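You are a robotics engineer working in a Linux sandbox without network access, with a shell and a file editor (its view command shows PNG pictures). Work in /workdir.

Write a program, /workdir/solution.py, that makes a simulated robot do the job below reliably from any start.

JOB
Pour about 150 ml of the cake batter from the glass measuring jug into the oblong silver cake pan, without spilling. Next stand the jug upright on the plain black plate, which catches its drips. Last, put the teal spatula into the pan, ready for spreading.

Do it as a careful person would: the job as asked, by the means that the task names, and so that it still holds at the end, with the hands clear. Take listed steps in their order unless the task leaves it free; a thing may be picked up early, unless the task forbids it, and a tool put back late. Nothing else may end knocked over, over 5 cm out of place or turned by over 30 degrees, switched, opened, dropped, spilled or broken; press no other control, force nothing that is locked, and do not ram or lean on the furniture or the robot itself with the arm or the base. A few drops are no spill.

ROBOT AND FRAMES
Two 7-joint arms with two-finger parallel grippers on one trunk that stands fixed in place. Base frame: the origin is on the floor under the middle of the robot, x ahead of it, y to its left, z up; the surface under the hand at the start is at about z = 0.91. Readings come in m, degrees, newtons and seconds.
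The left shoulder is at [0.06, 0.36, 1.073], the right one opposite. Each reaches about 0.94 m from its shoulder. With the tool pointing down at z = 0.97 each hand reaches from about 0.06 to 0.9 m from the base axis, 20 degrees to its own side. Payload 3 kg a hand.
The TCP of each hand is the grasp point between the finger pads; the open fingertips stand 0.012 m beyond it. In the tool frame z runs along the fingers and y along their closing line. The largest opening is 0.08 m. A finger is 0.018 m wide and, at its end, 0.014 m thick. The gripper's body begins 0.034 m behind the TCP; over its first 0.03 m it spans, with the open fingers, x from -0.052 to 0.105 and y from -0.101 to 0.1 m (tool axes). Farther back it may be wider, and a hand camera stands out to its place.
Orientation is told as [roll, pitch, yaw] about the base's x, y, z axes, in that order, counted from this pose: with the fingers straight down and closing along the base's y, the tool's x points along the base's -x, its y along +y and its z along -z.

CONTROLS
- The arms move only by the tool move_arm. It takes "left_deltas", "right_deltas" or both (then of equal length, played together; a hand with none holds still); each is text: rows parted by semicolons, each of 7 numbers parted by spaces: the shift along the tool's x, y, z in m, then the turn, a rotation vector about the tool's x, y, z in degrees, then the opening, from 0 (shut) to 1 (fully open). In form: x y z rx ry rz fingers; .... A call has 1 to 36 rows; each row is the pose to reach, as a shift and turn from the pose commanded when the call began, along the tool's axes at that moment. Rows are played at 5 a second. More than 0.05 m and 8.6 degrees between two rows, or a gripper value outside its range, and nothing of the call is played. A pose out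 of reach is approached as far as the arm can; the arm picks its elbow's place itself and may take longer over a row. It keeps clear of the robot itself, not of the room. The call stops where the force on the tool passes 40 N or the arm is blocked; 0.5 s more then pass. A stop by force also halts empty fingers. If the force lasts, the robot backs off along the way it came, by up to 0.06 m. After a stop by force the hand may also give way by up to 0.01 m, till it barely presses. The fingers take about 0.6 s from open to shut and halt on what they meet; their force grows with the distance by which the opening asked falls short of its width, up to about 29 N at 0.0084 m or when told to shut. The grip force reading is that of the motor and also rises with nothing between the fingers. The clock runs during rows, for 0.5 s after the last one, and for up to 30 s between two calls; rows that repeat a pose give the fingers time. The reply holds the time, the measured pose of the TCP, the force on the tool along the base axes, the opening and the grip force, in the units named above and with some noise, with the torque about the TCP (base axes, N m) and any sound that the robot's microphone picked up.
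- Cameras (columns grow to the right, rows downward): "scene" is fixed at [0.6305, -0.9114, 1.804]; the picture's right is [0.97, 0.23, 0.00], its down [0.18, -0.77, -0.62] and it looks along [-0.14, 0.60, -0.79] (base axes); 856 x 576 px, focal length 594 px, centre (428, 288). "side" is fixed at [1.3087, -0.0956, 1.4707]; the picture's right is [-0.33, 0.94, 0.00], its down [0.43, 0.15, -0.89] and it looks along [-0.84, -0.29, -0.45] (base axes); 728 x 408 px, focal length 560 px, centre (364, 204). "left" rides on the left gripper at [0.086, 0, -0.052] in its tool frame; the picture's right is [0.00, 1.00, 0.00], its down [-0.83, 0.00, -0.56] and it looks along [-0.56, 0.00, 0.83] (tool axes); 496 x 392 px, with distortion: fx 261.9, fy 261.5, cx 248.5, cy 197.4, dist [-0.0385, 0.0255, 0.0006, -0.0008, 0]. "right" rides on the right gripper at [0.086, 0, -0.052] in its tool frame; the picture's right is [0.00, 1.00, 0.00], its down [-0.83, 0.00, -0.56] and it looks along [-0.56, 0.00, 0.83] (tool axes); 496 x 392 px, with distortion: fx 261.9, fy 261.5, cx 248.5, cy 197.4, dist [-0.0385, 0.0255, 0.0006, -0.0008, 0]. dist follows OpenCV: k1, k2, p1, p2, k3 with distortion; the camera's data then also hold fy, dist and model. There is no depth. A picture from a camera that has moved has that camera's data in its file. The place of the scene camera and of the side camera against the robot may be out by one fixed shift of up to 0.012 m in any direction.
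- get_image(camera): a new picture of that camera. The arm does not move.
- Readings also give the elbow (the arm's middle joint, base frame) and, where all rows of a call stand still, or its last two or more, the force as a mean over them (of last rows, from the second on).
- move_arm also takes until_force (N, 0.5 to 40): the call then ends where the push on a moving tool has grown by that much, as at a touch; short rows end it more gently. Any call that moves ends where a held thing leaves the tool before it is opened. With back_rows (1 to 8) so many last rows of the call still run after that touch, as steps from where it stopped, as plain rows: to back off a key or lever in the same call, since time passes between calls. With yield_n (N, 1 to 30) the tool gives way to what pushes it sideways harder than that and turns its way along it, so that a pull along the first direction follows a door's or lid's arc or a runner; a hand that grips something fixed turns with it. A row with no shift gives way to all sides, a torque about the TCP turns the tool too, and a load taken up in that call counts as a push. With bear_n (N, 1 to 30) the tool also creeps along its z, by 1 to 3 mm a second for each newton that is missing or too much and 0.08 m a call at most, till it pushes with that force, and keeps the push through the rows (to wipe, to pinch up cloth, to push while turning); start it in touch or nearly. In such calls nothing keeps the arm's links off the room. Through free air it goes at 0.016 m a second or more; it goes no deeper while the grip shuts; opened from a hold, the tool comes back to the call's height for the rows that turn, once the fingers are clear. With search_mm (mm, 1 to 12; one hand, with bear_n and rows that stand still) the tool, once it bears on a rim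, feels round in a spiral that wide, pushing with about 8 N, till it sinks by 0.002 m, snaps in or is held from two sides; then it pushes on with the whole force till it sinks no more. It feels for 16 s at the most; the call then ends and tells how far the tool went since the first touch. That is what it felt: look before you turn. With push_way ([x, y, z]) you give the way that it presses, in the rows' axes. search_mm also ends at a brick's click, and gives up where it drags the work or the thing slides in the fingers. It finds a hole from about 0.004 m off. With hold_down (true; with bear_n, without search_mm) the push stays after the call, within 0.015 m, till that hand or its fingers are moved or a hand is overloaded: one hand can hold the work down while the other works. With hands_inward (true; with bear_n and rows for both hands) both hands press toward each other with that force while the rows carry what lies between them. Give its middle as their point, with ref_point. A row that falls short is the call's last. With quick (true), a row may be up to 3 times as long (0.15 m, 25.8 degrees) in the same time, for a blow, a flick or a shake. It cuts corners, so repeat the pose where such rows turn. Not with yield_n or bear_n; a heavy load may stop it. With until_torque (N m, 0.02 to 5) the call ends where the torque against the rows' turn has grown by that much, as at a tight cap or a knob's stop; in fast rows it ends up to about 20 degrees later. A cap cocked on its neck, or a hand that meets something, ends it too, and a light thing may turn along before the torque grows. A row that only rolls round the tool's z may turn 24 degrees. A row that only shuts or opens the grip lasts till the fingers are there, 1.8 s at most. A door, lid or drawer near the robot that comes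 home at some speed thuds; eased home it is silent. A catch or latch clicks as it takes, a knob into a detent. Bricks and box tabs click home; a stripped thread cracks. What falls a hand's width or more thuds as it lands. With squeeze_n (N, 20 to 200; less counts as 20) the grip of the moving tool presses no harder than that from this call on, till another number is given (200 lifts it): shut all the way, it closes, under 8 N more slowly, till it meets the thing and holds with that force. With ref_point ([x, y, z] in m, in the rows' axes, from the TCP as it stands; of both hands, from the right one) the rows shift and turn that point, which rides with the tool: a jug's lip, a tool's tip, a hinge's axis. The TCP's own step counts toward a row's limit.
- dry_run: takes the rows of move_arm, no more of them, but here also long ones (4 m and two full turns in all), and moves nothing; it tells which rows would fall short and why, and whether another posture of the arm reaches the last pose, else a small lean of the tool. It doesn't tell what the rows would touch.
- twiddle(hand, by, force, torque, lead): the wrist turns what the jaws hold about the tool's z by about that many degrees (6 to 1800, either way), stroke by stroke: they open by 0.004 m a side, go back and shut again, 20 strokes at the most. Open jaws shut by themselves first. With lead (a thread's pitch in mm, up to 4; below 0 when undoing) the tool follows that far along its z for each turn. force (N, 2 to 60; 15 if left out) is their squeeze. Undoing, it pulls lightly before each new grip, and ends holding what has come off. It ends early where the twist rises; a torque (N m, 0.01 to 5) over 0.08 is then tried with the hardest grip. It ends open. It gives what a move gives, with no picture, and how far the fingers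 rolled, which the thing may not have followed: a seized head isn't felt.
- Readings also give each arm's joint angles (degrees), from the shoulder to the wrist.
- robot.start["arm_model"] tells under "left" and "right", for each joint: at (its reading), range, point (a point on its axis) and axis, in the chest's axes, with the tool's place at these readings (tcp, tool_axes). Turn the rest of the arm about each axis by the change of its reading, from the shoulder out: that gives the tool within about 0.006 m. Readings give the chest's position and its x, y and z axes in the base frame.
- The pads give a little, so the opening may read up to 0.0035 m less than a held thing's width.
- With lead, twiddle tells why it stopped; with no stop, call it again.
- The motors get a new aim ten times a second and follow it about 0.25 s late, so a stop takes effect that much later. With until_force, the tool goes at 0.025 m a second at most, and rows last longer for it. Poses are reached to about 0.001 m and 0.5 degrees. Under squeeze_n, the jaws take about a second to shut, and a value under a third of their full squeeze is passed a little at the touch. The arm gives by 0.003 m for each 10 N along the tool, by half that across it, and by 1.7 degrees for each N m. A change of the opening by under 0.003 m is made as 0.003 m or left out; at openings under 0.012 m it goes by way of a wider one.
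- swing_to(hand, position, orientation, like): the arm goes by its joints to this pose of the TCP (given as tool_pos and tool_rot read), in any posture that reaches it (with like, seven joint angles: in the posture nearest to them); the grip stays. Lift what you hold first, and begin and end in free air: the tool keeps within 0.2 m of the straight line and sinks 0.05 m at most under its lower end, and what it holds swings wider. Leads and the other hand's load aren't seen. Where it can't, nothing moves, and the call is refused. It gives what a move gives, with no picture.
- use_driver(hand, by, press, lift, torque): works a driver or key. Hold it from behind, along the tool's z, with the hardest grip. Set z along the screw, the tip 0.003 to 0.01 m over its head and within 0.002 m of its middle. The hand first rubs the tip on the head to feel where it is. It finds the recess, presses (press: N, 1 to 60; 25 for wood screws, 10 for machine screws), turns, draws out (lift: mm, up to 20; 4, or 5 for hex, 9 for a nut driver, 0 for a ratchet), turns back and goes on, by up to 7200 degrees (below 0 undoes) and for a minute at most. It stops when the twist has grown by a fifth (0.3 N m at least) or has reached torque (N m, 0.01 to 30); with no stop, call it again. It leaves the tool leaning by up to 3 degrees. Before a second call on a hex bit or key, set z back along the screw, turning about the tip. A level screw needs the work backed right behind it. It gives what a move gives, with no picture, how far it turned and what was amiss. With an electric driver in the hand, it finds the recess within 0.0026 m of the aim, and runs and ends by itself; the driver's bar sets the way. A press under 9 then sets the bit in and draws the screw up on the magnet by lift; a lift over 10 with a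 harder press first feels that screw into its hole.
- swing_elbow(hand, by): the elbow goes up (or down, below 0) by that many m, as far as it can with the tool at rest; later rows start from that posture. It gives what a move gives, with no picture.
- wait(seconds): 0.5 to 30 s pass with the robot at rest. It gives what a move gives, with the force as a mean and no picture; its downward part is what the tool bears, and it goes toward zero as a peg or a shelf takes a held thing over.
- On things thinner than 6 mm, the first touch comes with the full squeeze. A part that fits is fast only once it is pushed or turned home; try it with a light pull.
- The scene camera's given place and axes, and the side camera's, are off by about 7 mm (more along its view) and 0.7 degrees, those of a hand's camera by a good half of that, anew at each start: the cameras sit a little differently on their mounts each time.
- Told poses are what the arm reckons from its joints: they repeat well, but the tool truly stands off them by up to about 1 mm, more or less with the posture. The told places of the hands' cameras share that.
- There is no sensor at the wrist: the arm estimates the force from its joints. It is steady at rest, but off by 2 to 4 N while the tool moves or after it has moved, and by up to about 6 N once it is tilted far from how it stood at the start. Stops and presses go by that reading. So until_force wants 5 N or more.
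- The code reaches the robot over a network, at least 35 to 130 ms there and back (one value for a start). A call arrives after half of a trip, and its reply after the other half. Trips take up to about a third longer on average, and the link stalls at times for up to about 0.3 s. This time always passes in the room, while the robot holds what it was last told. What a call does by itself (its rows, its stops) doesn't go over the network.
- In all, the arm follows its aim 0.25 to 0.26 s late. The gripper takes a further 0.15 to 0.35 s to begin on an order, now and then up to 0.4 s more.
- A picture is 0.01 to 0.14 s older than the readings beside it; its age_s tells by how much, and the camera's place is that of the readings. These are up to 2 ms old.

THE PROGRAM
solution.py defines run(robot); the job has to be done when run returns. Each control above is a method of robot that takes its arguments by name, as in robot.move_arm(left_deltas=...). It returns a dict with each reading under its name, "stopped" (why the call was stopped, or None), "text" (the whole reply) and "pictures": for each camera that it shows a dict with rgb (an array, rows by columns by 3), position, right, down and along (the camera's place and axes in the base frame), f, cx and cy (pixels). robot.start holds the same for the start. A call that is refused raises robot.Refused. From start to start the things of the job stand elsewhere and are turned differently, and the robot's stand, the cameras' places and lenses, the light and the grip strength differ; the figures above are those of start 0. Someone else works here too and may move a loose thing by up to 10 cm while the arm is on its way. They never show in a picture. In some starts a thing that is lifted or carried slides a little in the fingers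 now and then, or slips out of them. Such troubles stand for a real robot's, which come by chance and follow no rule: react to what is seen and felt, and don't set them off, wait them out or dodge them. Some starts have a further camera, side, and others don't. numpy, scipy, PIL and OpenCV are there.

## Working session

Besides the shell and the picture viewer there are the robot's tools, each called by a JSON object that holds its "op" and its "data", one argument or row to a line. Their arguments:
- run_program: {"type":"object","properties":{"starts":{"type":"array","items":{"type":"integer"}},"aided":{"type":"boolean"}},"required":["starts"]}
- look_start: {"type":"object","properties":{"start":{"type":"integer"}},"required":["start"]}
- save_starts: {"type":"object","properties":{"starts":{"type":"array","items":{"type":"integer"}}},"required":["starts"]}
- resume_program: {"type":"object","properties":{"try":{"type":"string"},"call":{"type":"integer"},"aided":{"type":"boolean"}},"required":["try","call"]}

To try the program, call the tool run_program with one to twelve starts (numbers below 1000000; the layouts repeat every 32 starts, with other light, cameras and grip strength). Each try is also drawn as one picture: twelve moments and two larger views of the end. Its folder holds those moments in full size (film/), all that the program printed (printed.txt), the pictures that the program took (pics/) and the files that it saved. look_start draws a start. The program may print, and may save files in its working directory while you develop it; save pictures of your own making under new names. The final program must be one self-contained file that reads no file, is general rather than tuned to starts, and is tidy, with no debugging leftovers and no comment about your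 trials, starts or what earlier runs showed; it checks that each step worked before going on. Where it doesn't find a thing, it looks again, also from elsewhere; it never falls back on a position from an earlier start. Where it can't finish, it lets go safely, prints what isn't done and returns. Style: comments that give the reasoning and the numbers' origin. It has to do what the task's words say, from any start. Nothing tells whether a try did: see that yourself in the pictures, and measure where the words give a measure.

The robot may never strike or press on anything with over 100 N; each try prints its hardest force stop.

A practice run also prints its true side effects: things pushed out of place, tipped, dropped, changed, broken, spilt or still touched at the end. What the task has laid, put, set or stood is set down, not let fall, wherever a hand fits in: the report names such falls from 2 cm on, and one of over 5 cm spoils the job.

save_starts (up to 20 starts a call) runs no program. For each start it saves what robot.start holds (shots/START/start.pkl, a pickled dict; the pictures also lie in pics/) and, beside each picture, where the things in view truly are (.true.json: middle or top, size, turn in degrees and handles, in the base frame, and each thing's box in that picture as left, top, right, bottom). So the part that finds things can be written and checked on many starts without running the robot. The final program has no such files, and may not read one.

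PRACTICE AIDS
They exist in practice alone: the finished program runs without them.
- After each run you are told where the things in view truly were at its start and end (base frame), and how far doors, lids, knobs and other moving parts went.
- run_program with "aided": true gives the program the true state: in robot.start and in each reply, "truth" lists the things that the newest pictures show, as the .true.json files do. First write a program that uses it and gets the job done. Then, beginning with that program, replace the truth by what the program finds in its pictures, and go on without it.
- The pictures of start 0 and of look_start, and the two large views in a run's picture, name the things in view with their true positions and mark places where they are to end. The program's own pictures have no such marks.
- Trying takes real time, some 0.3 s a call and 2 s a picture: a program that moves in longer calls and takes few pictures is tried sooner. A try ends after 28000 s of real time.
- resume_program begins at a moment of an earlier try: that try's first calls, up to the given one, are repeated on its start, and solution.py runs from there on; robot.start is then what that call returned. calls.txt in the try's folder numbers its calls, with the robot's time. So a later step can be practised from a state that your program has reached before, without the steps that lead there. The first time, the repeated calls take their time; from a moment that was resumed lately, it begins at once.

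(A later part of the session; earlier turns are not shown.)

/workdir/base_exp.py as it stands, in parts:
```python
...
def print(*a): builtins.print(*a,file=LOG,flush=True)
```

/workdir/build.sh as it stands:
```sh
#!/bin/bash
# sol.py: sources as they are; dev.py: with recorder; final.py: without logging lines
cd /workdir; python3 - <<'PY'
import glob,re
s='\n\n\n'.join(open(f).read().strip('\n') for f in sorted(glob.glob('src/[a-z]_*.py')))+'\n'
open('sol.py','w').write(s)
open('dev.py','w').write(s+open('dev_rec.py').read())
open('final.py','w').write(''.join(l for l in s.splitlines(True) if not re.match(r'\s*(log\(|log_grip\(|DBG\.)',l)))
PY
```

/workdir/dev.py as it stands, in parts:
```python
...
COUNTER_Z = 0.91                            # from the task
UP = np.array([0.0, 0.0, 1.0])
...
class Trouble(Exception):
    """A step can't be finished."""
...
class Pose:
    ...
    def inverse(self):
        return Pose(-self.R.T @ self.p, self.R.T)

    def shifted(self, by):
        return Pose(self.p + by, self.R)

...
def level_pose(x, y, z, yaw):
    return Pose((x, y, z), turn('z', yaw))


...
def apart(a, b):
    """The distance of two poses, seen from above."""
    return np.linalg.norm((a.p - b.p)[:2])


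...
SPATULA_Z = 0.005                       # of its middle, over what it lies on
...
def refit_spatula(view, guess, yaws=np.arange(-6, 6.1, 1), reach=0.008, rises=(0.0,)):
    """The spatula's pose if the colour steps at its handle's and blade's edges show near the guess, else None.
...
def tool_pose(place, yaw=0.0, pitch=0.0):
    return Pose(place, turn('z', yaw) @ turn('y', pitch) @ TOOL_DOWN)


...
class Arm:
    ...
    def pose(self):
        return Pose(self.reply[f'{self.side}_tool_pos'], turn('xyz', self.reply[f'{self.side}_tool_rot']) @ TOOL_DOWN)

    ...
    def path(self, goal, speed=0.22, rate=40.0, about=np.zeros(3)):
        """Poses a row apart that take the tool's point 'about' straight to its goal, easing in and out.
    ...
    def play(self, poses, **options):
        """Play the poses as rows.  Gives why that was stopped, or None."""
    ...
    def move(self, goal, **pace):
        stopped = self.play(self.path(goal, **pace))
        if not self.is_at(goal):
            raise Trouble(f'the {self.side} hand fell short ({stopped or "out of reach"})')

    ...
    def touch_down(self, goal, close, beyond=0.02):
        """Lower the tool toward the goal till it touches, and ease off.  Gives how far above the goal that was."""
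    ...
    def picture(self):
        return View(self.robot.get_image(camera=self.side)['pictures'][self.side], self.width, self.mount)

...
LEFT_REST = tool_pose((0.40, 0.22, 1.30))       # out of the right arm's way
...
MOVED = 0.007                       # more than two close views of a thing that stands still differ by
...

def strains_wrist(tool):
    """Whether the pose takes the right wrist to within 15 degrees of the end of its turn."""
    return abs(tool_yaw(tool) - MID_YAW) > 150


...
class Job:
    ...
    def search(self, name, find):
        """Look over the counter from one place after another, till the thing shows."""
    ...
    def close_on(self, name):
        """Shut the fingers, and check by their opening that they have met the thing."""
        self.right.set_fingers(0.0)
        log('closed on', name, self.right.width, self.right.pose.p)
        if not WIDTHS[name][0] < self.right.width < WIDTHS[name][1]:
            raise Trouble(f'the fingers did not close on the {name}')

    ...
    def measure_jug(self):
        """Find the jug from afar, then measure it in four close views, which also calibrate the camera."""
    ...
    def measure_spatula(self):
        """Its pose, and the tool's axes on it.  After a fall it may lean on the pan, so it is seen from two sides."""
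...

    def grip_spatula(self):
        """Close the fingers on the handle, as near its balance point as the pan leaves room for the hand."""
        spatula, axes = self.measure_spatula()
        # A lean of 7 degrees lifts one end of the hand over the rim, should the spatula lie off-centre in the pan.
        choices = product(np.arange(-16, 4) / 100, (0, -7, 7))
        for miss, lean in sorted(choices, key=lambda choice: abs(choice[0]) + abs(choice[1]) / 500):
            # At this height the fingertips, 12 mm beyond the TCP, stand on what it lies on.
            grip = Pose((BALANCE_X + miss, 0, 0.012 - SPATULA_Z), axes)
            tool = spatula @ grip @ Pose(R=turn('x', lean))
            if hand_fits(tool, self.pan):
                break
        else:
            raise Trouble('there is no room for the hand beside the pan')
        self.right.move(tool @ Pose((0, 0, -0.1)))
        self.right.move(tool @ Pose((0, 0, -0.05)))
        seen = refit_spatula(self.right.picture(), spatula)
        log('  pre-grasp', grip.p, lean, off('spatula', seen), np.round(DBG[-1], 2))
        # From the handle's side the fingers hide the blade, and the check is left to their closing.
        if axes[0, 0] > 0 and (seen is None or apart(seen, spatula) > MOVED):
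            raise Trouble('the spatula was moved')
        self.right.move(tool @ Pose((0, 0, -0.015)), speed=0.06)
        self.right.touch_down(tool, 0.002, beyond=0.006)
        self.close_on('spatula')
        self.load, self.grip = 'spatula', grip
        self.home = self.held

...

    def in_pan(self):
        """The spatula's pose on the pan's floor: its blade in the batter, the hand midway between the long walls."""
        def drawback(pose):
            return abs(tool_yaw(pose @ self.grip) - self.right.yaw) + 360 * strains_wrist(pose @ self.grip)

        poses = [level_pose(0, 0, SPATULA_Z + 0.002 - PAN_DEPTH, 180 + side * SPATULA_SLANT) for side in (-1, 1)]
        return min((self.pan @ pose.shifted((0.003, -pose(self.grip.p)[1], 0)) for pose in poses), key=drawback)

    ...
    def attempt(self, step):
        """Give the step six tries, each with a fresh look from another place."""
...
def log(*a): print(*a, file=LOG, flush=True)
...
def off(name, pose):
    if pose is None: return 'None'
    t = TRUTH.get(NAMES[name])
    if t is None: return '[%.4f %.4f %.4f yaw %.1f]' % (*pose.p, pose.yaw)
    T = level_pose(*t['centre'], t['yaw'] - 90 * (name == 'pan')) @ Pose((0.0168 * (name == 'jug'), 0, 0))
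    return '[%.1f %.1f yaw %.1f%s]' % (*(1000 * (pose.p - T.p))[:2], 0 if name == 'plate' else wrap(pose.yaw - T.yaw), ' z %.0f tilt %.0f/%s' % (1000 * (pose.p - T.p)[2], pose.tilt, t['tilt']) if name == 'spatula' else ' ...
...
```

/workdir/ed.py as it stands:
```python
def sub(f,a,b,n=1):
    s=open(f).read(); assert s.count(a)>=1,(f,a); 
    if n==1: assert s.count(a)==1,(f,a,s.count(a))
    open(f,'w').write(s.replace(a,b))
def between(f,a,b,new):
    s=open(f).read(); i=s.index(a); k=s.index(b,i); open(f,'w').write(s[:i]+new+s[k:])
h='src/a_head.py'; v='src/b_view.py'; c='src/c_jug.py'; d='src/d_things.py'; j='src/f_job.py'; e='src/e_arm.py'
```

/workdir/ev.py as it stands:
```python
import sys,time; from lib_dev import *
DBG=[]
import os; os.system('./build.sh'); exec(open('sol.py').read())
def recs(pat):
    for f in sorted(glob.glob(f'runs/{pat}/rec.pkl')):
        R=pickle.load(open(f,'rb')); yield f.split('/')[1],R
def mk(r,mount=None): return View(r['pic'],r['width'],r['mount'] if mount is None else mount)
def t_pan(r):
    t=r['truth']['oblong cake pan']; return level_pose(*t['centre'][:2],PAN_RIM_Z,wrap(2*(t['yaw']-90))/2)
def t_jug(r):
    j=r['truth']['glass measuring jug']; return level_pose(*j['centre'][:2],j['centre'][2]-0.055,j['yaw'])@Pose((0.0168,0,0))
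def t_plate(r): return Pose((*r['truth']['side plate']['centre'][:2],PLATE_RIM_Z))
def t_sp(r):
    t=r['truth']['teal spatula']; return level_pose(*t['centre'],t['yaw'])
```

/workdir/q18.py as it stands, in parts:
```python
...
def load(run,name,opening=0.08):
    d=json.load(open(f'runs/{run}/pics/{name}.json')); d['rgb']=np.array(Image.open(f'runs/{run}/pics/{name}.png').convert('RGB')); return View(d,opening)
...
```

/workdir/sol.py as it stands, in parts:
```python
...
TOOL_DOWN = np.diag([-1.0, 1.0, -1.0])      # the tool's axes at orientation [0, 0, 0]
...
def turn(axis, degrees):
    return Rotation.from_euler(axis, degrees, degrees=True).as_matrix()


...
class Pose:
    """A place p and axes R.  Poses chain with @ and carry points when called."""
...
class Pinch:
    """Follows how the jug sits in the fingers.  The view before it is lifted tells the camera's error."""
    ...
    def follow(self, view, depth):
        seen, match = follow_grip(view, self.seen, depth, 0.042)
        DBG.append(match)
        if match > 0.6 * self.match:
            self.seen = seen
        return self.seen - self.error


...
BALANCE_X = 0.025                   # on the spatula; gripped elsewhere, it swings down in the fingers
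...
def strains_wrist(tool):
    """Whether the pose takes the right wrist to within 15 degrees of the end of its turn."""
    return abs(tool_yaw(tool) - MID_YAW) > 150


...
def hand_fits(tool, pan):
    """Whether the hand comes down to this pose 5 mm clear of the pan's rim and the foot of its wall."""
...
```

{"op": "resume_program", "data": {
  "try": "032_start29",
  "call": 36
}}

```text
start 29: the program ran to its end; ended at 44 s after 4 calls; force stops 0; side effects: none; picture: runs/033_start29/film.png
truly, at the start (base frame, m): glass measuring jug middle [0.61, -0.418, 0.965], turned 90.0 degrees; oblong cake pan middle [0.665, -0.082, 0.953], turned 93.0 degrees; side plate middle [0.853, -0.409, 0.92], turned -125.0 degrees; teal spatula middle [0.417, -0.344, 0.915], turned 89.0 degrees; hand mixer speed slider middle [0.455, -0.592, 1.065], slid to 0.0 (shut 0.0, open 0.012); beater eject button middle [0.424, -0.595, 1.064], slid to -0.0 (shut 0.0, open 0.004); hand mixer middle [0.42, -0.604, 0.985], turned 95.0 degrees; milk pan middle [0.739, 0.215, 0.973], turned -135.0 degrees; measuring spoon middle [0.516, -0.678, 0.929], turned -65.0 degrees
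truly, at the end (base frame, m): glass measuring jug middle [0.596, -0.434, 0.965], turned 90.0 degrees; oblong cake pan middle [0.665, -0.082, 0.953], turned 93.0 degrees; side plate middle [0.853, -0.409, 0.92], turned -125.0 degrees; teal spatula middle [0.417, -0.344, 0.915], turned 89.0 degrees; hand mixer speed slider middle [0.455, -0.592, 1.065], slid to 0.0 (shut 0.0, open 0.012); beater eject button middle [0.424, -0.595, 1.064], slid to -0.0 (shut 0.0, open 0.004); hand mixer middle [0.42, -0.604, 0.985], turned 95.0 degrees; measuring spoon middle [0.516, -0.678, 0.929], turned -65.0 degrees; large measuring cup middle [0.624, -0.703, 0.942], turned 61.0 degrees; leaf-patterned plate middle [0.586, -0.722, 0.922], turned 100.0 degrees; steel beater middle [0.505, -0.728, 0.942], turned 11.0 degrees; steel beater middle [0.54, -0.741, 0.946], turned 94.0 degrees; steel mixer bowl middle [0.732, -0.766, 1.029], turned 109.0 degrees; clear bowl cover middle [0.74, -0.791, 1.142], turned 90.0 degrees; hand mixer cord middle [0.473, -0.783, 0.929]; stand mixer whisk middle [0.74, -0.797, 1.314], turned to 0.0 degrees (shut 0.0, open 360.0)
truly, parts that move: hand mixer speed slider slides from 0 (shut) to 12 (open) mm: 0 at the start, 0 to 0 on the way, 0 at the end; beater eject button slides from 0 (shut) to 4 (open) mm: -0 at the start, -0 to -0 on the way, -0 at the end; far left burner knob turns from 0 (shut) to 200 (open) degrees: 0 at the start, 0 to 0 on the way, 0 at the end; stand mixer whisk turns from 0 (shut) to 360 (open) degrees: 0 at the start, 0 to 0 on the way, 0 at the end; top peninsula drawer slides from 0 (shut) to 475 (open) mm: 0 at the start, 0 to 0 on the way, 0 at the end
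{'right_tool_pos': [0.5806, -0.4462, 1.003], 'right_tool_rot': [-6.4, -0.1, 145.3], 'right_wrist_force': [-0.8, 0.0, -8.2], 'right_ft_torque': [-0.34, 0.23, -0.14], 'right_gripper_width': 0.004, 'right_grip_force': 22.4, 'right_joint angles': [2.1, 0.1, -12.9, 129.8, 7.9, 47.8, -161.2], 'right_elbow': [0.1421, -0.375, 1.389]}
time: 42.8
left_tool_pos: [0.4006, 0.2192, 1.2996]
left_tool_rot: [0.0, 0.0, 0.0]
left_wrist_force: [-0.1, 0.1, 1.1]
left_ft_torque: [0.02, -0.02, -0.11]
left_gripper_width: 0.0799
left_grip_force: 0.0
left_joint angles: [21.1, -31.2, 0.9, 115.5, 0.5, 95.7, 21.9]
left_elbow: [-0.0269, 0.392, 1.386]
right_tool_pos: [0.5797, -0.4465, 1.1026]
right_tool_rot: [-7.0, 0.1, 145.2]
right_wrist_force: [-0.2, -0.9, -2.6]
right_ft_torque: [0.19, 0.02, -0.13]
right_gripper_width: 0.0
right_grip_force: 15.9
right_joint angles: [1.8, -6.6, -12.7, 122.1, 5.6, 61.5, -158.7]
right_elbow: [0.104, -0.3769, 1.3959]
right joints allow a turn about the tool's z of: [280.0, -50.0]
chest position: [-0.0001, -0.0001, 1.073]
chest axes: [[1.0, 0.0, 0.0001], [0.0, 1.0, 0.0], [-0.0001, 0.0, 1.0]]
stopped in row 8 (right hand): the held thing left the tool; the commanded pose is now the measured one
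time: 43.9
left_tool_pos: [0.4007, 0.2193, 1.2996]
left_tool_rot: [0.0, 0.0, 0.0]
left_wrist_force: [0.2, 0.0, 1.0]
left_mean force: [0.16, 0.09, 0.99]
left_ft_torque: [0.03, -0.02, -0.1]
left_gripper_width: 0.0799
left_grip_force: 0.0
left_joint angles: [21.1, -31.2, 0.9, 115.5, 0.5, 95.7, 21.9]
left_elbow: [-0.028, 0.392, 1.3861]
right_tool_pos: [0.5798, -0.4464, 1.1025]
right_tool_rot: [-7.0, 0.0, 145.2]
right_wrist_force: [-0.3, -0.5, -2.1]
right_mean force: [-0.27, -0.6, -2.13]
right_ft_torque: [0.25, -0.04, -0.09]
right_gripper_width: 0.0
right_grip_force: 16.1
right_joint angles: [1.8, -6.5, -12.7, 122.0, 5.7, 61.6, -158.7]
right_elbow: [0.1048, -0.3768, 1.3961]
chest position: [-0.0, -0.0001, 1.073]
chest axes: [[1.0, 0.0, 0.0], [0.0, 1.0, 0.0], [0.0, 0.0, 1.0]]
```

```bash
cd /workdir && cp final_032.py solution.py; cat dev_grip.py | head -50; for f in runs/02[0-6]*/log.txt; do echo "$f: $(grep ' hold t' $f | sed -E 's/.*hold t ([0-9.]+) match [0-9.]+ slide ([-0-9.]+) .*/\1:\2/' | tr '\n' ' ')"; done; grep -h "held thing" runs/*/log.txt | cut -c1-220
```

```text
def wall_grip(side, bearing=-22):
    return Pose(R=turn('z', bearing)) @ Pose((-0.055, 0, 0.078), turn('y', -7) @ turn('z', 90 * side) @ TOOL_DOWN)
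def _run(robot):
    job = Job(robot); a = job.right
    job.left.move(LEFT_REST); job.pan = find_pan(a.picture())
    def show(tag):
        r = a.reply; a.picture(); t = TRUTH['glass measuring jug']
        log(tag, r['time'], 'z %.3f' % job.held.p[2], 'w', a.width, 'g', r['right_grip_force'], 'Fz', r['right_wrist_force'][2], 'in hand', (1000 * (job.held.inverse()(t['centre']) - (-0.0168, 0, 0.055))).round(0), 'tilt', t['tilt'], 'dyaw', round(wrap(t['yaw'] - job.held.yaw)), (r['stopped'] or '')[-70:-40])
    for cycle in range(3):
        a.picture(); jug = _jug()
        if TRUTH['glass measuring jug']['tilt'] > 5: return
        grip = wall_grip(1); a.opening = 0.04
        a.move((jug @ grip @ Pose((0, 0, -0.065))).shifted(0.04 * UP)); a.move(jug @ grip @ Pose((0, 0, -0.045)))
        job.close_on(jug, grip, (0.001, 0.02))
        show('shut')
        a.play(a.path(jug.shifted(0.11 * UP) @ grip, speed=0.06)); show('lift')
        for k in range(6):
            if not job.holds(): break
            goal = jug.shifted((0, 0.1 * (k % 2 == 0), 0.11)) @ Pose(R=turn('y', 25 * (k == 2)))
            a.play(a.path(goal @ grip, 0.1, 20, grip.inverse().p)); show('side')
        if job.holds(): job.set_down(jug, 0.04)
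        else: robot.wait(seconds=2)
runs/020_start0/log.txt: 
runs/020_start11/log.txt: 
runs/021_start18/log.txt: 
runs/021_start5/log.txt: 
runs/022_start18/log.txt: 37.5:1.7 40.1:2.2 44.8:2.7 87.4:0.9 91.6:1.0 94.8:1.1 97.4:1.1 
runs/022_start5/log.txt: 36.4:0.5 39.2:0.6 42.8:0.4 83.4:0.3 88.4:0.6 91.0:0.6 
runs/023_start34/log.txt: 
runs/023_start46/log.txt: 38.0:0.9 40.7:1.1 45.1:1.0 84.5:0.9 88.5:0.9 91.3:0.9 94.4:0.9 
runs/023_start47/log.txt: 40.9:0.7 43.7:0.8 48.1:0.8 51.3:0.9 93.5:0.8 97.7:0.7 100.7:0.8 103.5:0.8 
runs/023_start48/log.txt: 37.2:0.8 40.0:0.9 43.9:0.9 87.3:0.7 91.3:0.7 94.3:0.8 97.1:0.8 
runs/023_start49/log.txt: 45.7:-16.0 48.2:-15.9 52.3:-15.8 56.1:-15.9 99.0:-15.8 103.2:-15.8 106.3:-15.8 109.2:-15.8 112.0:-15.9 114.7:-15.8 121.9:-15.8 126.3:-15.9 129.2:-16.3 179.7:0.8 182.7:0.8 186.7:0.9 189.4:0.9 
runs/023_start51/log.txt: 38.4:1.0 41.2:1.1 46.2:1.1 96.3:1.1 100.6:1.2 104.0:1.2 106.8:1.1 
runs/024_start0/log.txt: 
runs/024_start5/log.txt: 
runs/025_start34/log.txt: 43.8:1.4 46.7:1.7 51.3:1.9 56.3:2.5 98.4:1.9 102.8:1.7 106.5:1.7 109.9:1.8 
runs/025_start36/log.txt: 35.9:0.3 39.2:0.4 44.6:0.3 93.8:0.3 99.5:0.3 102.4:0.3 
runs/025_start39/log.txt: 35.0:0.9 38.0:0.9 42.1:1.0 86.0:0.7 90.2:0.7 93.4:0.7 96.0:0.7 
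runs/025_start40/log.txt: 48.1:1.1 51.1:1.4 55.7:1.5 60.3:1.6 104.7:1.4 109.2:1.3 112.2:1.3 115.1:1.3 
runs/025_start41/log.txt: 37.0:0.8 39.9:0.7 44.3:0.8 47.8:0.7 91.7:0.5 96.0:0.5 99.4:0.6 102.1:0.5 
runs/025_start43/log.txt: 39.6:0.8 42.7:1.0 47.3:0.9 51.1:17.9 54.7:1.0 59.0:1.0 62.8:1.1 65.9:1.0 122.5:0.9 125.5:1.0 129.8:12.0 132.6:12.0 137.5:12.0 140.5:16.9 189.2:0.9 192.1:1.0 196.5:0.9 200.8:1.0 246.5:1.2 250.7:1.2 253.6:1.2 256.1:1.1 
runs/025_start44/log.txt: 36.5:0.8 39.6:0.9 44.0:0.9 87.2:0.8 91.6:0.9 94.7:0.8 97.6:0.8 
runs/025_start49/log.txt: 44.5:0.5 47.6:0.6 52.1:0.7 56.3:0.6 100.7:0.6 105.4:0.5 108.6:0.6 111.8:0.5 
runs/026_start33/log.txt: 34.8:0.8 38.3:0.8 43.8:0.8 88.3:0.6 93.4:0.8 96.8:0.7 100.2:0.7 
runs/026_start35/log.txt: 32.1:3.4 35.4:4.3 39.9:5.2 82.4:2.2 87.3:2.3 91.1:2.3 94.1:2.5 
runs/026_start38/log.txt: 38.2:2.0 41.6:2.2 46.4:2.5 51.4:2.5 90.1:1.9 94.8:2.0 98.5:2.0 102.5:2.1 
runs/026_start42/log.txt: 38.4:0.7 41.8:0.7 46.7:0.7 91.3:0.7 96.4:0.7 100.4:0.7 103.7:0.7 
runs/026_start45/log.txt: 38.1:0.9 41.5:1.1 47.4:1.1 92.5:1.0 97.3:1.1 100.7:1.1 104.0:1.1 
STOP stopped in row 11 (right hand): the held thing left the tool; the commanded pose is now the measured one
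STOP stopped in row 9 (right hand): the held thing left the tool; the commanded pose is now the measured one
  STOP right 45.4 stopped in row 28 (right hand): the held thing left the tool; the commanded pose is now the measured one {} [ 0.5147 -0.0834  1.0976] 0.0235 [0.4, -0.3, 0.4] []
  STOP right 36.0 stopped in row 9 (right hand): the held thing left the tool; the commanded pose is now the measured one {} [ 0.6603 -0.5774  1.0994] 0.0 [0.2, -0.1, 0.6] []
  STOP right 47.5 stopped in row 9 (right hand): the held thing left the tool; the commanded pose is now the measured one {} [ 0.6444 -0.0692  1.1342] 0.0363 [-0.7, -2.1, -0.7] []
  STOP right 20.1 stopped in row 4 (right hand): the held thing left the tool; the commanded pose is now the measured one {} [ 0.4866 -0.4999  1.0675] 0.0 [0.9, 0.4, 0.1] []
lift 20.1 z 0.991 w 0.0 g 2.3 F [0.9, 0.4, 0.1] T [0.11, 0.03, 0.14] in hand [-47.1   1.4 -80.5] tilt 0 dyaw 2 stopped in row 4 (right hand): the held thing left the tool; the commanded pose is now the measured one
  STOP right 128.9 stopped in row 10 (right hand): the held thing left the tool; the commanded pose is now the measured one {} [ 0.6363 -0.1801  0.9873] 0.0 [-2.3, -0.5, -0.4] []
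  STOP right 312.6 stopped in row 5 (right hand): the held thing left the tool; the commanded pose is now the measured one {} [ 0.5034 -0.2316  1.1184] 0.0 [0.0, 1.7, -1.6] []
```

```bash
cd /workdir && cat > q22.py <<'EOF'
from q18 import *
import glob
for run,names in (('032_start29',('040','042')),):
    vs=[load(run,n+'_right',0.004) for n in names]
    for depth in (0.036,0.042):
      for b in (34,-34):
        P=Pinch(vs[0],b,depth); print(run,depth,b,P.error.round(4),round(P.match,2),P.follow(vs[1],depth).round(4),DBG[-1])
print(sorted(glob.glob('runs/031_start25/pics/*.png'))[8:18])
EOF
python3 q22.py; grep -l "held thing left" runs/*/log.txt; grep -B6 -A3 "36.0 stopped in row 9" runs/*/log.txt | cut -c1-230;  grep -B4 -A3 "20.1 stopped in row 4" runs/*/log.txt | cut -c1-230
```

```text
032_start29 0.036 34 [-2.5357e+00  2.0000e-03 -7.3030e-01] 0.05 [3.50409e+01 2.50000e-03 1.37000e-02] 0.033820578619230046
032_start29 0.036 -34 [-0.1333 -0.0006  0.5432] 0.74 [-3.42107e+01  1.70000e-03  1.37800e-01] 0.7591425532854317
032_start29 0.042 34 [-1.9626  0.0031  0.0293] 0.06 [34.  0.  0.] 0.02351295888948568
032_start29 0.042 -34 [-3.302e-01 -4.000e-04  4.073e-01] 0.65 [-3.40803e+01  1.60000e-03  1.38600e-01] 0.6088119997762861
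['runs/031_start25/pics/018_right.png', 'runs/031_start25/pics/022_right.png', 'runs/031_start25/pics/025_right.png', 'runs/031_start25/pics/029_right.png', 'runs/031_start25/pics/033_right.png', 'runs/031_start25/pics/035_right.png', 'runs/031_start25/pics/049_right.png', 'runs/031_start25/pics/054_right.png', 'runs/031_start25/pics/061_right.png', 'runs/031_start25/pics/067_right.png']
runs/005_start0/log.txt
runs/015_start11/log.txt
runs/015_start8/log.txt
runs/015_start9/log.txt
runs/016_start11/log.txt
runs/019_start0/log.txt
runs/023_start49/log.txt
runs/015_start8/log.txt:  STOP right 36.0 stopped in row 9 (right hand): the held thing left the tool; the commanded pose is now the measured one {} [ 0.6603 -0.5774  1.0994] 0.0 [0.2, -0.1, 0.6] []
runs/015_start8/log.txt-Traceback (most recent call last):
runs/015_start8/log.txt-  File "solution.py", line 868, in run
runs/015_start8/log.txt-    try: _run(robot)
runs/016_start11/log.txt-lift 14.1 z 0.922 w 0.0522 g 33.2 F [-0.1, 1.1, -6.9] T [-0.35, 0.1, -0.02] in hand [0.1 0.2 0.3] tilt 0 dyaw 0 None
runs/016_start11/log.txt-lift 15.4 z 0.931 w 0.0522 g 33.4 F [-1.2, 1.3, -8.0] T [-0.48, 0.02, -0.01] in hand [ 0.9 -0.4 -0.1] tilt 1 dyaw 0 None
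runs/016_start11/log.txt-lift 16.9 z 0.950 w 0.0522 g 32.5 F [-0.6, 0.8, -6.9] T [-0.4, 0.1, 0.05] in hand [ 0.4 -0.3  0.3] tilt 1 dyaw 0 None
runs/016_start11/log.txt-lift 18.3 z 0.970 w 0.0522 g 33.2 F [0.5, 0.1, -7.4] T [-0.37, 0.17, -0.06] in hand [ 0.7  0.1 -0.1] tilt 1 dyaw 0 None
runs/016_start11/log.txt:  STOP right 20.1 stopped in row 4 (right hand): the held thing left the tool; the commanded pose is now the measured one {} [ 0.4866 -0.4999  1.0675] 0.0 [0.9, 0.4, 0.1] []
runs/016_start11/log.txt-lift 20.1 z 0.991 w 0.0 g 2.3 F [0.9, 0.4, 0.1] T [0.11, 0.03, 0.14] in hand [-47.1   1.4 -80.5] tilt 0 dyaw 2 stopped in row 4 (right hand): the held thing left the tool; the commanded pose is now the mea
```

```bash
cd /workdir && ls shots | tr '\n' ' '; cat > q23.py <<'EOF'
from ev import *
import json,glob
for s in sorted(int(x.split('/')[1]) for x in glob.glob('shots/*')):
    T={}
    for f in glob.glob(f'shots/{s}/**/*.true.json',recursive=True):
        d=json.load(open(f)); 
        for t in (d if isinstance(d,list) else d.get('things',[])): T[t['name']]=t
    r={'truth':T}
    try: pan,sp=t_pan(r),t_sp(r)
    except Exception as e: print(s,'?',e); continue
    axes = min(turn('z', 180) @ TOOL_DOWN, TOOL_DOWN, key=lambda R: strains_wrist(sp @ Pose(R=R)))
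    res=None
    for miss, lean in sorted(product(np.arange(-16, 4) / 100, (0, -7, 7)), key=lambda c: abs(c[0]) + abs(c[1]) / 500):
        if hand_fits(sp @ Pose((BALANCE_X + miss, 0, 0.007), axes) @ Pose(R=turn('x', lean)), pan): res=(miss,lean);break
    print(s,(sp.p-pan.p)[:2].round(3),round(sp.yaw),res)
EOF
python3 q23.py
```

```text
0 1 10 11 12 13 14 15 16 17 18 19 2 3 4 5 6 7 8 9 0 [-0.248 -0.263] 89 (np.float64(0.0), 0)
1 [-0.252 -0.282] -93 (np.float64(0.0), 0)
2 [-0.25  -0.249] -90 (np.float64(0.0), 0)
3 [-0.248 -0.262] 89 (np.float64(0.0), 0)
4 [-0.248 -0.262] 89 (np.float64(0.0), 0)
5 [-0.248 -0.262] 89 (np.float64(0.0), 0)
6 [-0.248 -0.263] 89 (np.float64(0.0), 0)
7 [-0.247 -0.28 ] 88 (np.float64(0.0), 0)
8 [-0.248 -0.262] 89 (np.float64(0.0), 0)
9 [-0.248 -0.262] 89 (np.float64(0.0), 0)
10 [-0.248 -0.262] 89 (np.float64(0.0), 0)
11 [-0.254 -0.252] 84 (np.float64(0.0), 0)
12 [-0.248 -0.263] 89 (np.float64(0.0), 0)
13 [-0.248 -0.263] 89 (np.float64(0.0), 0)
14 [-0.248 -0.263] 89 (np.float64(0.0), 0)
15 [-0.245 -0.272] -87 (np.float64(0.0), 0)
16 [-0.248 -0.262] 89 (np.float64(0.0), 0)
17 [-0.241 -0.233] 91 (np.float64(0.0), 0)
18 [-0.251 -0.175] 87 (np.float64(-0.02), 0)
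19 [-0.248 -0.262] 89 (np.float64(0.0), 0)
```

```bash
cd /workdir && sed -n 105,150p runs/032_start27/calls.txt | tr '\n' ';'; ls runs/032_start27/pics | grep png | tail -32 | tr '\n' ' '
```

```text
105 95.6 s move_arm;106 98.2 s move_arm;107 98.3 s get_image;108 102.9 s move_arm;109 103.0 s get_image;110 106.5 s move_arm;111 106.6 s get_image;112 107.6 s get_image;113 107.8 s dry_run;114 109.7 s move_arm;115 109.8 s get_image;116 110.9 s get_image;117 114.8 s move_arm;118 115.6 s move_arm;119 117.8 s move_arm;120 119.4 s move_arm;121 120.6 s move_arm;122 120.7 s dry_run;123 120.8 s dry_run;124 120.9 s dry_run;125 121.0 s dry_run;126 124.4 s move_arm;127 124.5 s get_image;128 124.9 s dry_run;129 127.7 s move_arm;130 127.8 s get_image;131 129.5 s dry_run;132 131.5 s move_arm;133 131.6 s get_image;134 132.4 s dry_run;135 136.0 s move_arm;136 136.1 s get_image;137 136.2 s dry_run;138 137.8 s move_arm;139 137.9 s get_image;140 140.0 s move_arm;141 141.2 s move_arm;142 141.3 s dry_run;143 144.9 s move_arm;144 145.0 s get_image;145 146.9 s dry_run;146 147.0 s dry_run;147 147.1 s dry_run;148 147.2 s dry_run;149 149.8 s move_arm;150 149.9 s get_image;122_right.png 125_right.png 127_right.png 128_right.png 132_right.png 133_right.png 146_right.png 149_right.png 153_right.png 156_right.png 159_right.png 165_right.png 172_right.png 176_right.png 180_right.png 183_right.png 189_right.png 193_right.png 197_right.png 200_right.png 205_right.png 209_right.png 212_right.png 215_right.png 221_right.png 225_right.png 229_right.png 232_right.png 237_right.png 241_right.png 244_right.png 247_right.png 
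```

```bash
cd /workdir && cat dev_sp.py; cat > fix3.py <<'EOF'
from ed import *
between(j,"    def grip_spatula(self):","    def in_pan(self):",'''    def draw_clear(self, spatula, axes):
        """Beside the pan the hand has no room across the handle, but it has along it.  So both fingertips
        press on the handle and draw the spatula lengthwise, till it can be gripped with 15 mm to spare."""
        def is_clear(shift):
            return all(hand_fits(spatula @ spatula_grip(axes, shift + spare), self.pan) for spare in (-0.015, 0.015))

        shift = min(filter(is_clear, np.arange(-40, 41) / 100), key=abs)
        tools = [spatula.shifted(2 * SPATULA_Z * UP) @ spatula_grip(turn('z', side) @ axes) for side in (-90, 90)]
        tool = min(tools, key=lambda tool: 2 * (not hand_fits(tool, self.pan)) + strains_wrist(tool))
        if not hand_fits(tool, self.pan):
            raise Trouble('there is no room for the hand beside the pan')
        self.right.move(tool.shifted(0.1 * UP))
        self.right.move(tool.shifted(0.015 * UP), speed=0.1)
        if abs(self.right.touch_down(tool, 0.002, beyond=0.008)) > 0.005:
            raise Trouble('the fingertips did not meet the spatula')
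        # 8 N is twice the force reading's error, and the pads hold better than wood does on stone.
        self.right.play(self.right.path(self.right.pose.shifted(shift * spatula.R[:, 0]), speed=0.03), bear_n=8)
        log('  drawn', shift, self.right.pose.p - tool.p, self.right.reply['text'][-300:])
        self.right.move(self.right.pose.shifted(0.1 * UP), speed=0.1)

    def take_spatula(self):
        """Close the fingers on the handle, as near its balance point as the pan leaves room for the hand."""
        spatula, axes = self.measure_spatula()
        if spatula.p[2] < COUNTER_Z + 0.01 and not hand_fits(spatula @ spatula_grip(axes), self.pan):
            self.draw_clear(spatula, axes)
            spatula, axes = self.measure_spatula()
        # A lean of 7 degrees lifts one end of the hand over the rim, should the spatula lie off-centre in the pan.
        choices = product(np.arange(-16, 4) / 100, (0, -7, 7))
        for miss, lean in sorted(choices, key=lambda choice: abs(choice[0]) + abs(choice[1]) / 500):
            grip = spatula_grip(axes, miss)
            tool = spatula @ grip @ Pose(R=turn('x', lean))
            if hand_fits(tool, self.pan):
                break
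        else:
            raise Trouble('there is no room for the hand beside the pan')
        self.right.move(tool @ Pose((0, 0, -0.1)))
        self.right.move(tool @ Pose((0, 0, -0.05)))
        seen = refit_spatula(self.right.picture(), spatula)
        log('  pre-grasp', grip.p, lean, off('spatula', seen), np.round(DBG[-1], 2))
        # From the handle's side the fingers hide the blade, and the check is left to their closing.
        if axes[0, 0] > 0 and (seen is None or apart(seen, spatula) > MOVED):
            raise Trouble('the spatula was moved')
        self.right.move(tool @ Pose((0, 0, -0.015)), speed=0.06)
        self.right.touch_down(tool, 0.002, beyond=0.006)
        self.close_on('spatula')
        self.load, self.grip = 'spatula', grip
        self.home = self.held

''')
sub(j,"def strains_wrist(tool):",'''def spatula_grip(axes, miss=0.0):
    """The tool's pose on the spatula, that far from its balance point toward the blade.  At this height
    the fingertips, 12 mm beyond the TCP, stand on what it lies on."""
    return Pose((BALANCE_X + miss, 0, 0.012 - SPATULA_Z), axes)


def strains_wrist(tool):''')
EOF
python3 fix3.py && ./build.sh && cat > dev_sp2.py <<'EOF'

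def _run(robot):
    job = Job(robot)
    job.left.move(LEFT_REST)
    job.pan = job.search('pan', find_pan); job.plate = job.search('plate', find_plate)
    job.measure_jug()
    log('==== RESULT', job.attempt(job.lay_spatula), TRUTH.get('teal spatula'))
EOF
cat dev.py dev_sp2.py > solution.py
```

```text
def _run(robot):
    job = Job(robot); a = job.right
    job.left.move(LEFT_REST)
    def show(tag):
        r = a.reply; a.picture(); t = TRUTH['teal spatula']
        log(tag, r['time'], 'w', a.width, 'in hand', (1000 * job.held.inverse()(t['centre'])).round(0), 'tilt', t['tilt'], 'dyaw', round(wrap(t['yaw'] - job.held.yaw)), (r['stopped'] or '')[-70:-40])
    for x in (0.04, 0.025, 0.05, 0.04):
        a.look(np.array([0.45, -0.4, 0.91]), 0.4); sp = find_spatula(None); sp.p[2] = 0.915
        if TRUTH['teal spatula']['tilt'] > 5 or TRUTH['teal spatula']['centre'][2] < 0.9: return
        grip = Pose((x, 0, 0.009), turn('z', 180) @ TOOL_DOWN); a.opening = 0.04
        a.move(sp.shifted(0.03 * UP) @ grip)
        job.close_on('spatula', sp, grip); log('x', x)
        show('shut')
        a.play(a.path(sp.shifted(0.03 * UP) @ grip, speed=0.06)); show('lift')
        for k in range(8):
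            if a.width < 0.003: break
            goal = sp.shifted((0.05, -0.1 * (k % 2 == 0) + 0.05, 0.05)) @ Pose(R=turn('z', 10 * (k % 2)))
            a.play(a.path(goal @ grip, 0.07, 20, grip.inverse().p)); show('side')
        if a.width > 0.003:
            job.carry(sp.shifted(0.025 * UP)); job.set_down(sp)
        else: job.load = None; job.recover()
```

{"op": "run_program", "data": {
  "starts": [27,18],
  "aided": true
}}

```text
start 27: the program ran to its end; ended at 152 s after 120 calls; force stops 0; side effects: none; picture: runs/034_start27/film.png
truly, at the start (base frame, m): glass measuring jug middle [0.504, -0.446, 0.965], turned 72.0 degrees; oblong cake pan middle [0.615, -0.132, 0.953], turned 93.0 degrees; side plate middle [0.853, -0.425, 0.92], turned -100.0 degrees; teal spatula middle [0.364, -0.214, 0.915], turned -90.0 degrees; hand mixer speed slider middle [0.405, -0.642, 1.065], slid to 0.0 (shut 0.0, open 0.012); beater eject button middle [0.374, -0.645, 1.064], slid to -0.0 (shut 0.0, open 0.004); hand mixer middle [0.37, -0.654, 0.985], turned 95.0 degrees; measuring spoon middle [0.466, -0.728, 0.929], turned -65.0 degrees; ornate teaspoon middle [0.455, -0.791, 0.931], turned -25.0 degrees; large measuring cup middle [0.574, -0.753, 0.942], turned 61.0 degrees; leaf-patterned plate middle [0.536, -0.772, 0.922], turned 100.0 degrees; steel beater middle [0.455, -0.778, 0.942], turned 11.0 degrees; clear bowl cover middle [0.69, -0.841, 1.142], turned 90.0 degrees
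truly, at the end (base frame, m): glass measuring jug middle [0.504, -0.446, 0.965], turned 72.0 degrees; oblong cake pan middle [0.615, -0.132, 0.953], turned 93.0 degrees; side plate middle [0.853, -0.425, 0.92], turned -100.0 degrees; teal spatula middle [0.618, -0.12, 0.933], turned -154.0 degrees; far left burner knob middle [0.485, 0.369, 0.926], turned to 0.0 degrees (shut 0.0, open 200.0); far right burner knob middle [0.583, 0.369, 0.926], turned to 0.0 degrees (shut 0.0, open 200.0)
truly, parts that move: hand mixer speed slider slides from 0 (shut) to 12 (open) mm: 0 at the start, 0 to 0 on the way, 0 at the end; beater eject button slides from 0 (shut) to 4 (open) mm: -0 at the start, -0 to -0 on the way, -0 at the end; far left burner knob turns from 0 (shut) to 200 (open) degrees: 0 at the start, 0 to 0 on the way, 0 at the end; far right burner knob turns from 0 (shut) to 200 (open) degrees: 0 at the start, 0 to 0 on the way, 0 at the end; stand mixer whisk turns from 0 (shut) to 360 (open) degrees: 0 at the start, 0 to 0 on the way, 0 at the end; top peninsula drawer slides from 0 (shut) to 475 (open) mm: 0 at the start, 0 to 0 on the way, 0 at the end; oven temperature dial turns from 0 (shut) to 260 (open) degrees: 0 at the start, 0 to 0 on the way, 0 at the end; second peninsula drawer slides from 0 (shut) to 475 (open) mm: 0 at the start, 0 to 0 on the way, 0 at the end
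Trouble: there is no room for the hand beside the pan.

start 18: the program ran to its end; ended at 102 s after 72 calls; force stops 0; side effects: none; picture: runs/034_start18/film.png
truly, at the start (base frame, m): glass measuring jug middle [0.577, -0.456, 0.965], turned -45.0 degrees; oblong cake pan middle [0.615, -0.132, 0.953], turned 93.0 degrees; side plate middle [0.853, -0.438, 0.92], turned 129.0 degrees; teal spatula middle [0.364, -0.307, 0.915], turned 87.0 degrees; hand mixer speed slider middle [0.405, -0.642, 1.065], slid to 0.0 (shut 0.0, open 0.012); beater eject button middle [0.374, -0.645, 1.064], slid to -0.0 (shut 0.0, open 0.004); hand mixer middle [0.37, -0.654, 0.985], turned 95.0 degrees; measuring spoon middle [0.466, -0.728, 0.929], turned -65.0 degrees
truly, at the end (base frame, m): glass measuring jug middle [0.577, -0.456, 0.965], turned -45.0 degrees; oblong cake pan middle [0.615, -0.132, 0.953], turned 93.0 degrees; side plate middle [0.853, -0.438, 0.92], turned 129.0 degrees; teal spatula middle [0.62, -0.14, 0.933], turned 160.0 degrees; far left burner knob middle [0.485, 0.369, 0.926], turned to 0.0 degrees (shut 0.0, open 200.0); far right burner knob middle [0.583, 0.369, 0.926], turned to 0.0 degrees (shut 0.0, open 200.0)
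truly, parts that move: hand mixer speed slider slides from 0 (shut) to 12 (open) mm: 0 at the start, 0 to 0 on the way, 0 at the end; beater eject button slides from 0 (shut) to 4 (open) mm: -0 at the start, -0 to -0 on the way, -0 at the end; far left burner knob turns from 0 (shut) to 200 (open) degrees: 0 at the start, 0 to 0 on the way, 0 at the end; far right burner knob turns from 0 (shut) to 200 (open) degrees: 0 at the start, 0 to 0 on the way, 0 at the end; stand mixer whisk turns from 0 (shut) to 360 (open) degrees: 0 at the start, 0 to 0 on the way, 0 at the end; top peninsula drawer slides from 0 (shut) to 475 (open) mm: 0 at the start, 0 to 0 on the way, 0 at the end; oven temperature dial turns from 0 (shut) to 260 (open) degrees: 0 at the start, 0 to 0 on the way, 0 at the end; second peninsula drawer slides from 0 (shut) to 475 (open) mm: 0 at the start, 0 to 0 on the way, 0 at the end
```

```bash
cd /workdir && cut -c1-260 runs/034_start27/log.txt; echo; cut -c1-260 runs/034_start18/log.txt
```

```text
jug [-0.2 1.3 yaw -0.7] match 0.57 V 239 misfit 0.23 [ 0.9  1.3 -0.2  3.   0.4  1.4]
pan [0.4 1.0 yaw 0.2] right camera V 140.4
in pan? [3.0 2.5 yaw -0.0 z 15 tilt 0/1]
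spatula [2.8 -2.1 yaw -0.0 z 15 tilt 0/1] ['[-2.0 -1.0 yaw -0.0 z 15 tilt 0/1]', '[2.0 -1.0 yaw -0.0 z 15 tilt 0/1]'] [-0.1 -1.5 yaw -0.0 z 2 tilt 0/1] [0.62 0.97]
  touch 1.0 [0.1, -1.3, 0.9]
  drawn 0.08 [ 0.00077432 -0.07877931 -0.001     ] ht_grip_force: 1.9
right_joint angles: [-22.3, -34.3, 36.8, 169.9, 30.5, 42.7, -14.0]
right_elbow: [-0.036, -0.2671, 1.371]
right joints allow a turn about the tool's z of: [160.0, -260.0]
chest position: [-0.0001, 0.0002, 1.073]
chest axes: [[1.0, 0.0, 0.0], [0.0, 1.0, -0.0002], [0.0, 0.0002, 1.0]]
spatula [-2.0 0.0 yaw -0.0 z 0 tilt 0/4] ['[-2.5 0.1 yaw -0.0 z 15 tilt 0/4]', '[-2.0 0.0 yaw -0.0 z 0 tilt 0/4]'] [-0.6 0.0 yaw -0.0 z 4 tilt 0/4] [0.61 0.98]
TROUBLE 63.6 there is no room for the hand beside the pan
pan [0.7 1.1 yaw 0.2] right camera V 149.3
in pan? [-2.0 -2.0 yaw -0.0 z 0 tilt 0/4]
spatula [-2.0 -2.0 yaw -0.0 z 0 tilt 0/4] ['[-2.5 0.0 yaw -0.0 z 15 tilt 0/4]', '[-2.0 -1.0 yaw -0.0 z 0 tilt 0/4]'] [-0.6 -0.5 yaw -0.0 z 4 tilt 0/4] [0.6  0.98]
  touch -1.1 [0.3, -0.7, 2.5]
  drawn 0.07 [ 0.00078083 -0.06877499 -0.0021    ] ht_grip_force: 0.0
right_joint angles: [-24.3, -34.3, 39.9, 169.3, 32.4, 42.9, -14.6]
right_elbow: [-0.0328, -0.2599, 1.37]
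right joints allow a turn about the tool's z of: [150.0, -260.0]
chest position: [-0.0001, 0.0003, 1.073]
chest axes: [[1.0, 0.0, 0.0], [0.0, 1.0, -0.0002], [0.0, 0.0002, 1.0]]
spatula [3.7 4.5 yaw -0.0 z 15 tilt 0/1] ['[1.9 -0.5 yaw -1.0 z 0 tilt 0/1]', '[-2.3 -0.4 yaw -0.0 z 0 tilt 0/1]'] [-0.1 -0.0 yaw -0.5 z 7 tilt 2/1] [0.56 0.99]
  pre-grasp [0.025 0.    0.007] 0 [-0.1 -0.0 yaw -0.5 z 0 tilt 0/1] [0.52 1.  ]
  touch 0.4 [0.0, -1.3, 1.6]
closed on spatula 0.013 [ 0.3676 -0.3013  0.9235]
left [0.483  0.0266 1.2895] [4.5 1.1 yaw -0.2] (np.float64(0.7), np.float64(0.82)) true-in-hand [-1. -0. -1.] tilt 1 w 0.0130
  touch 1.3 [1.0, -1.4, 3.0]
set down spatula [0.2 0.2 2.6] 0.2 [0.8, -1.6, 1.1]
pan [0.6 1.1 yaw 0.2] right camera V 2.0
in pan? [-1.3 0.0 yaw 1.0 z 12 tilt 0/1]
==== RESULT True {'name': 'teal spatula', 'centre': [0.618, -0.12, 0.933], 'size': [0.311, 0.058, 0.011], 'yaw': -154.0, 'tilt': 1, 'foot_top_z': [0.927, 0.94]}

jug [0.2 -0.6 yaw -1.3] match 0.65 V 236 misfit 0.18 [-1.5 -1.4 -7.3 -1.3  5.9 14.4]
pan [0.0 1.3 yaw 0.1] right camera V 146.1
in pan? [-1.9 0.3 yaw -1.0 z 0 tilt 0/1]
spatula [-0.9 2.3 yaw -1.0 z 0 tilt 0/1] ['[-0.9 1.3 yaw -1.0 z 0 tilt 0/1]', '[-2.4 0.8 yaw -1.0 z 15 tilt 0/1]'] [0.0 1.0 yaw -1.0 z 1 tilt 0/1] [0.59 0.94]
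  touch -1.6 [1.4, -0.8, 0.4]
  drawn -0.03 [-0.00075016 -0.02775651 -0.0025    ] force: 0.1
right_joint angles: [36.7, -32.6, -33.7, 170.0, -27.1, 41.1, -147.6]
right_elbow: [-0.0028, -0.4641, 1.3758]
right joints allow a turn about the tool's z of: [330.0, -90.0]
chest position: [-0.0, 0.0003, 1.0731]
chest axes: [[1.0, 0.0, 0.0001], [0.0, 1.0, -0.0002], [-0.0001, 0.0002, 1.0]]
spatula [3.6 0.8 yaw -1.0 z 15 tilt 0/1] ['[-0.9 1.4 yaw -1.0 z 0 tilt 0/1]', '[0.0 0.9 yaw -1.0 z 0 tilt 0/1]'] [-0.4 1.0 yaw -1.0 z -1 tilt 0/1] [0.53 0.98]
  pre-grasp [0.025 0.    0.007] 0 [-0.4 0.0 yaw -1.0 z 0 tilt 0/1] [0.58 0.98]
  touch 0.3 [0.4, 1.3, 1.3]
closed on spatula 0.0143 [ 0.3646 -0.3089  0.9232]
left [0.4827 0.0268 1.289 ] [4.9 1.1 yaw -0.3] (np.float64(0.67), np.float64(0.79)) true-in-hand [-1.  0. -1.] tilt 1 w 0.0143
  touch 1.0 [-0.5, -0.1, 1.1]
set down spatula [0.4 0.3 1.7] 0.1 [-0.8, -0.3, -0.6]
pan [-0.1 1.7 yaw 0.0] right camera V 2.6
in pan? [0.1 0.3 yaw 0.0 z -3 tilt 0/1]
==== RESULT True {'name': 'teal spatula', 'centre': [0.62, -0.14, 0.933], 'size': [0.311, 0.058, 0.011], 'yaw': 160.0, 'tilt': 1, 'foot_top_z': [0.927, 0.94]}
```

View /workdir/runs/034_start27/film.png

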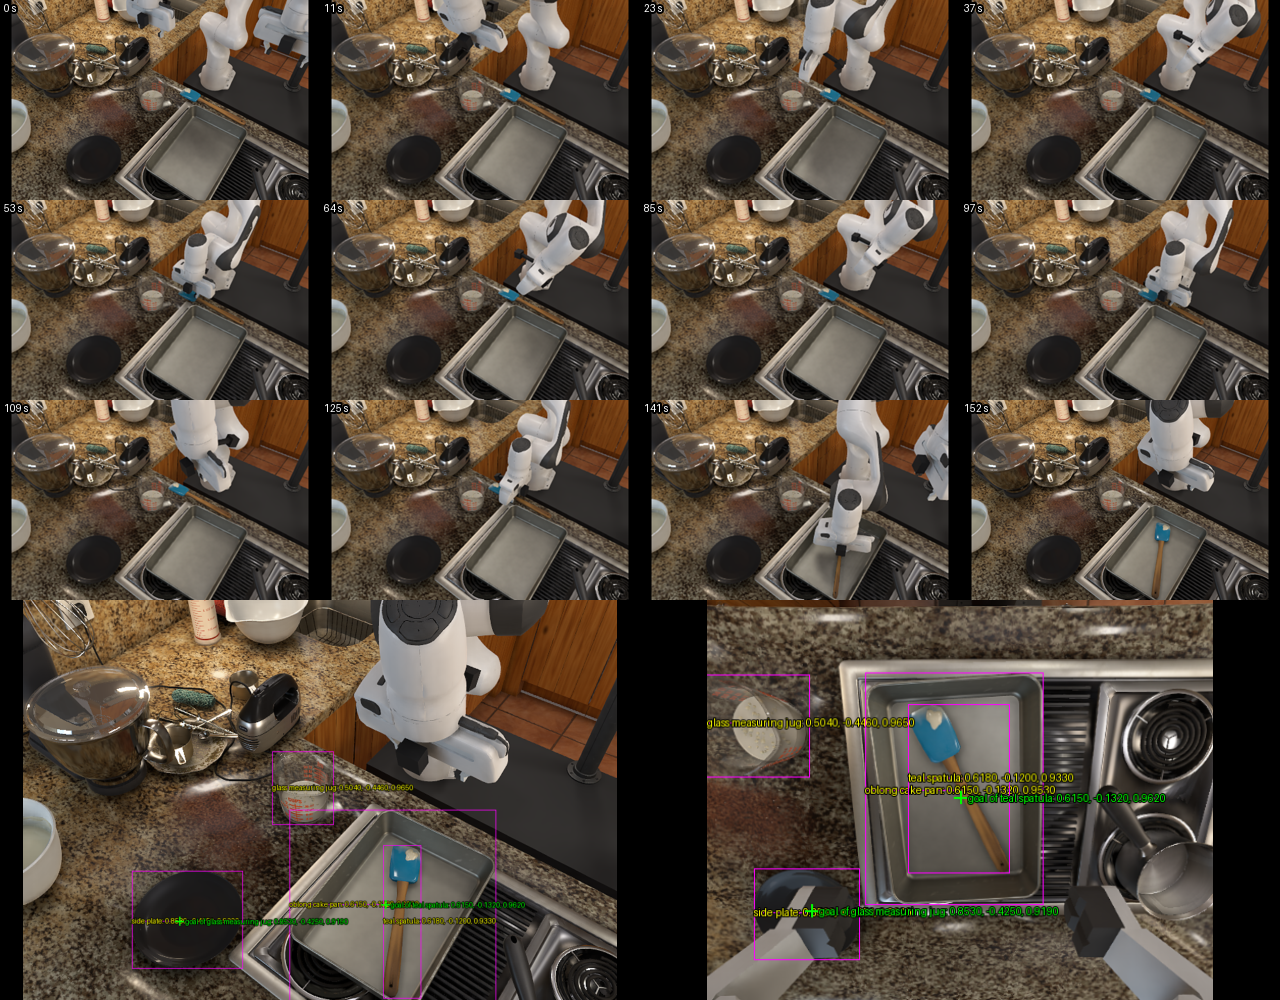

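```bash
cd /workdir && cat > dev_drag.py <<'EOF'

def _run(robot):
    job = Job(robot); a = job.right
    job.left.move(LEFT_REST)
    def truth():
        t = {t['name']: t for t in robot.get_image(camera='right')['truth']}['teal spatula']
        return level_pose(*t['centre'][:2], 0.915, t['yaw']), t['tilt']
    a.opening = 0.03
    a.move(tool_pose((0.42, -0.26, 1.15)))
    sp, tilt = truth()
    for x, force, shift, opening in ((0.025, 8, 0.05, .03), (0.025, 8, -0.05, .03), (0.025, 16, 0.05, .03), (0.025, 16, -0.05, .03), (-0.06, 8, 0.05, .03), (-0.06, 8, -0.05, .03), (-0.06, 16, 0.05, 0), (-0.06, 16, -0.05, 0),
                            (-0.18, 0, 0.07, 0), (0.18, 0, -0.07, 0), (-0.18, 0, 0.07, 0), (0.18, 0, -0.07, 0)):
        a.opening = opening
        tool = tool_pose(sp((x, 0, 0.007 + 0.01 * (force > 0))), sp.yaw + 90)
        a.move(tool.shifted(0.06 * UP)); a.move(tool.shifted(0.012 * UP), speed=0.1)
        h = a.touch_down(tool, 0.002, beyond=0.008)
        a.play(a.path(a.pose.shifted(shift * sp.R[:, 0]), speed=0.03), **({'bear_n': force} if force else {}))
        f = a.reply['right_wrist_force']; dz = a.pose.p[2] - tool.p[2]
        a.move(a.pose.shifted(0.05 * UP)); a.move(tool_pose((0.42, -0.26, 1.1)))
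        new, tilt = truth()
        log('x', x, 'F', force, 'shift', shift, 'h %.1f dz %.1f' % (1000 * h, 1000 * dz), f, 'moved', (1000 * sp.inverse()(new.p)).round(0), 'yaw', new.yaw, 'tilt', tilt)
        sp = new
EOF
cat dev.py dev_drag.py > solution.py
```

```text
(no output)
```

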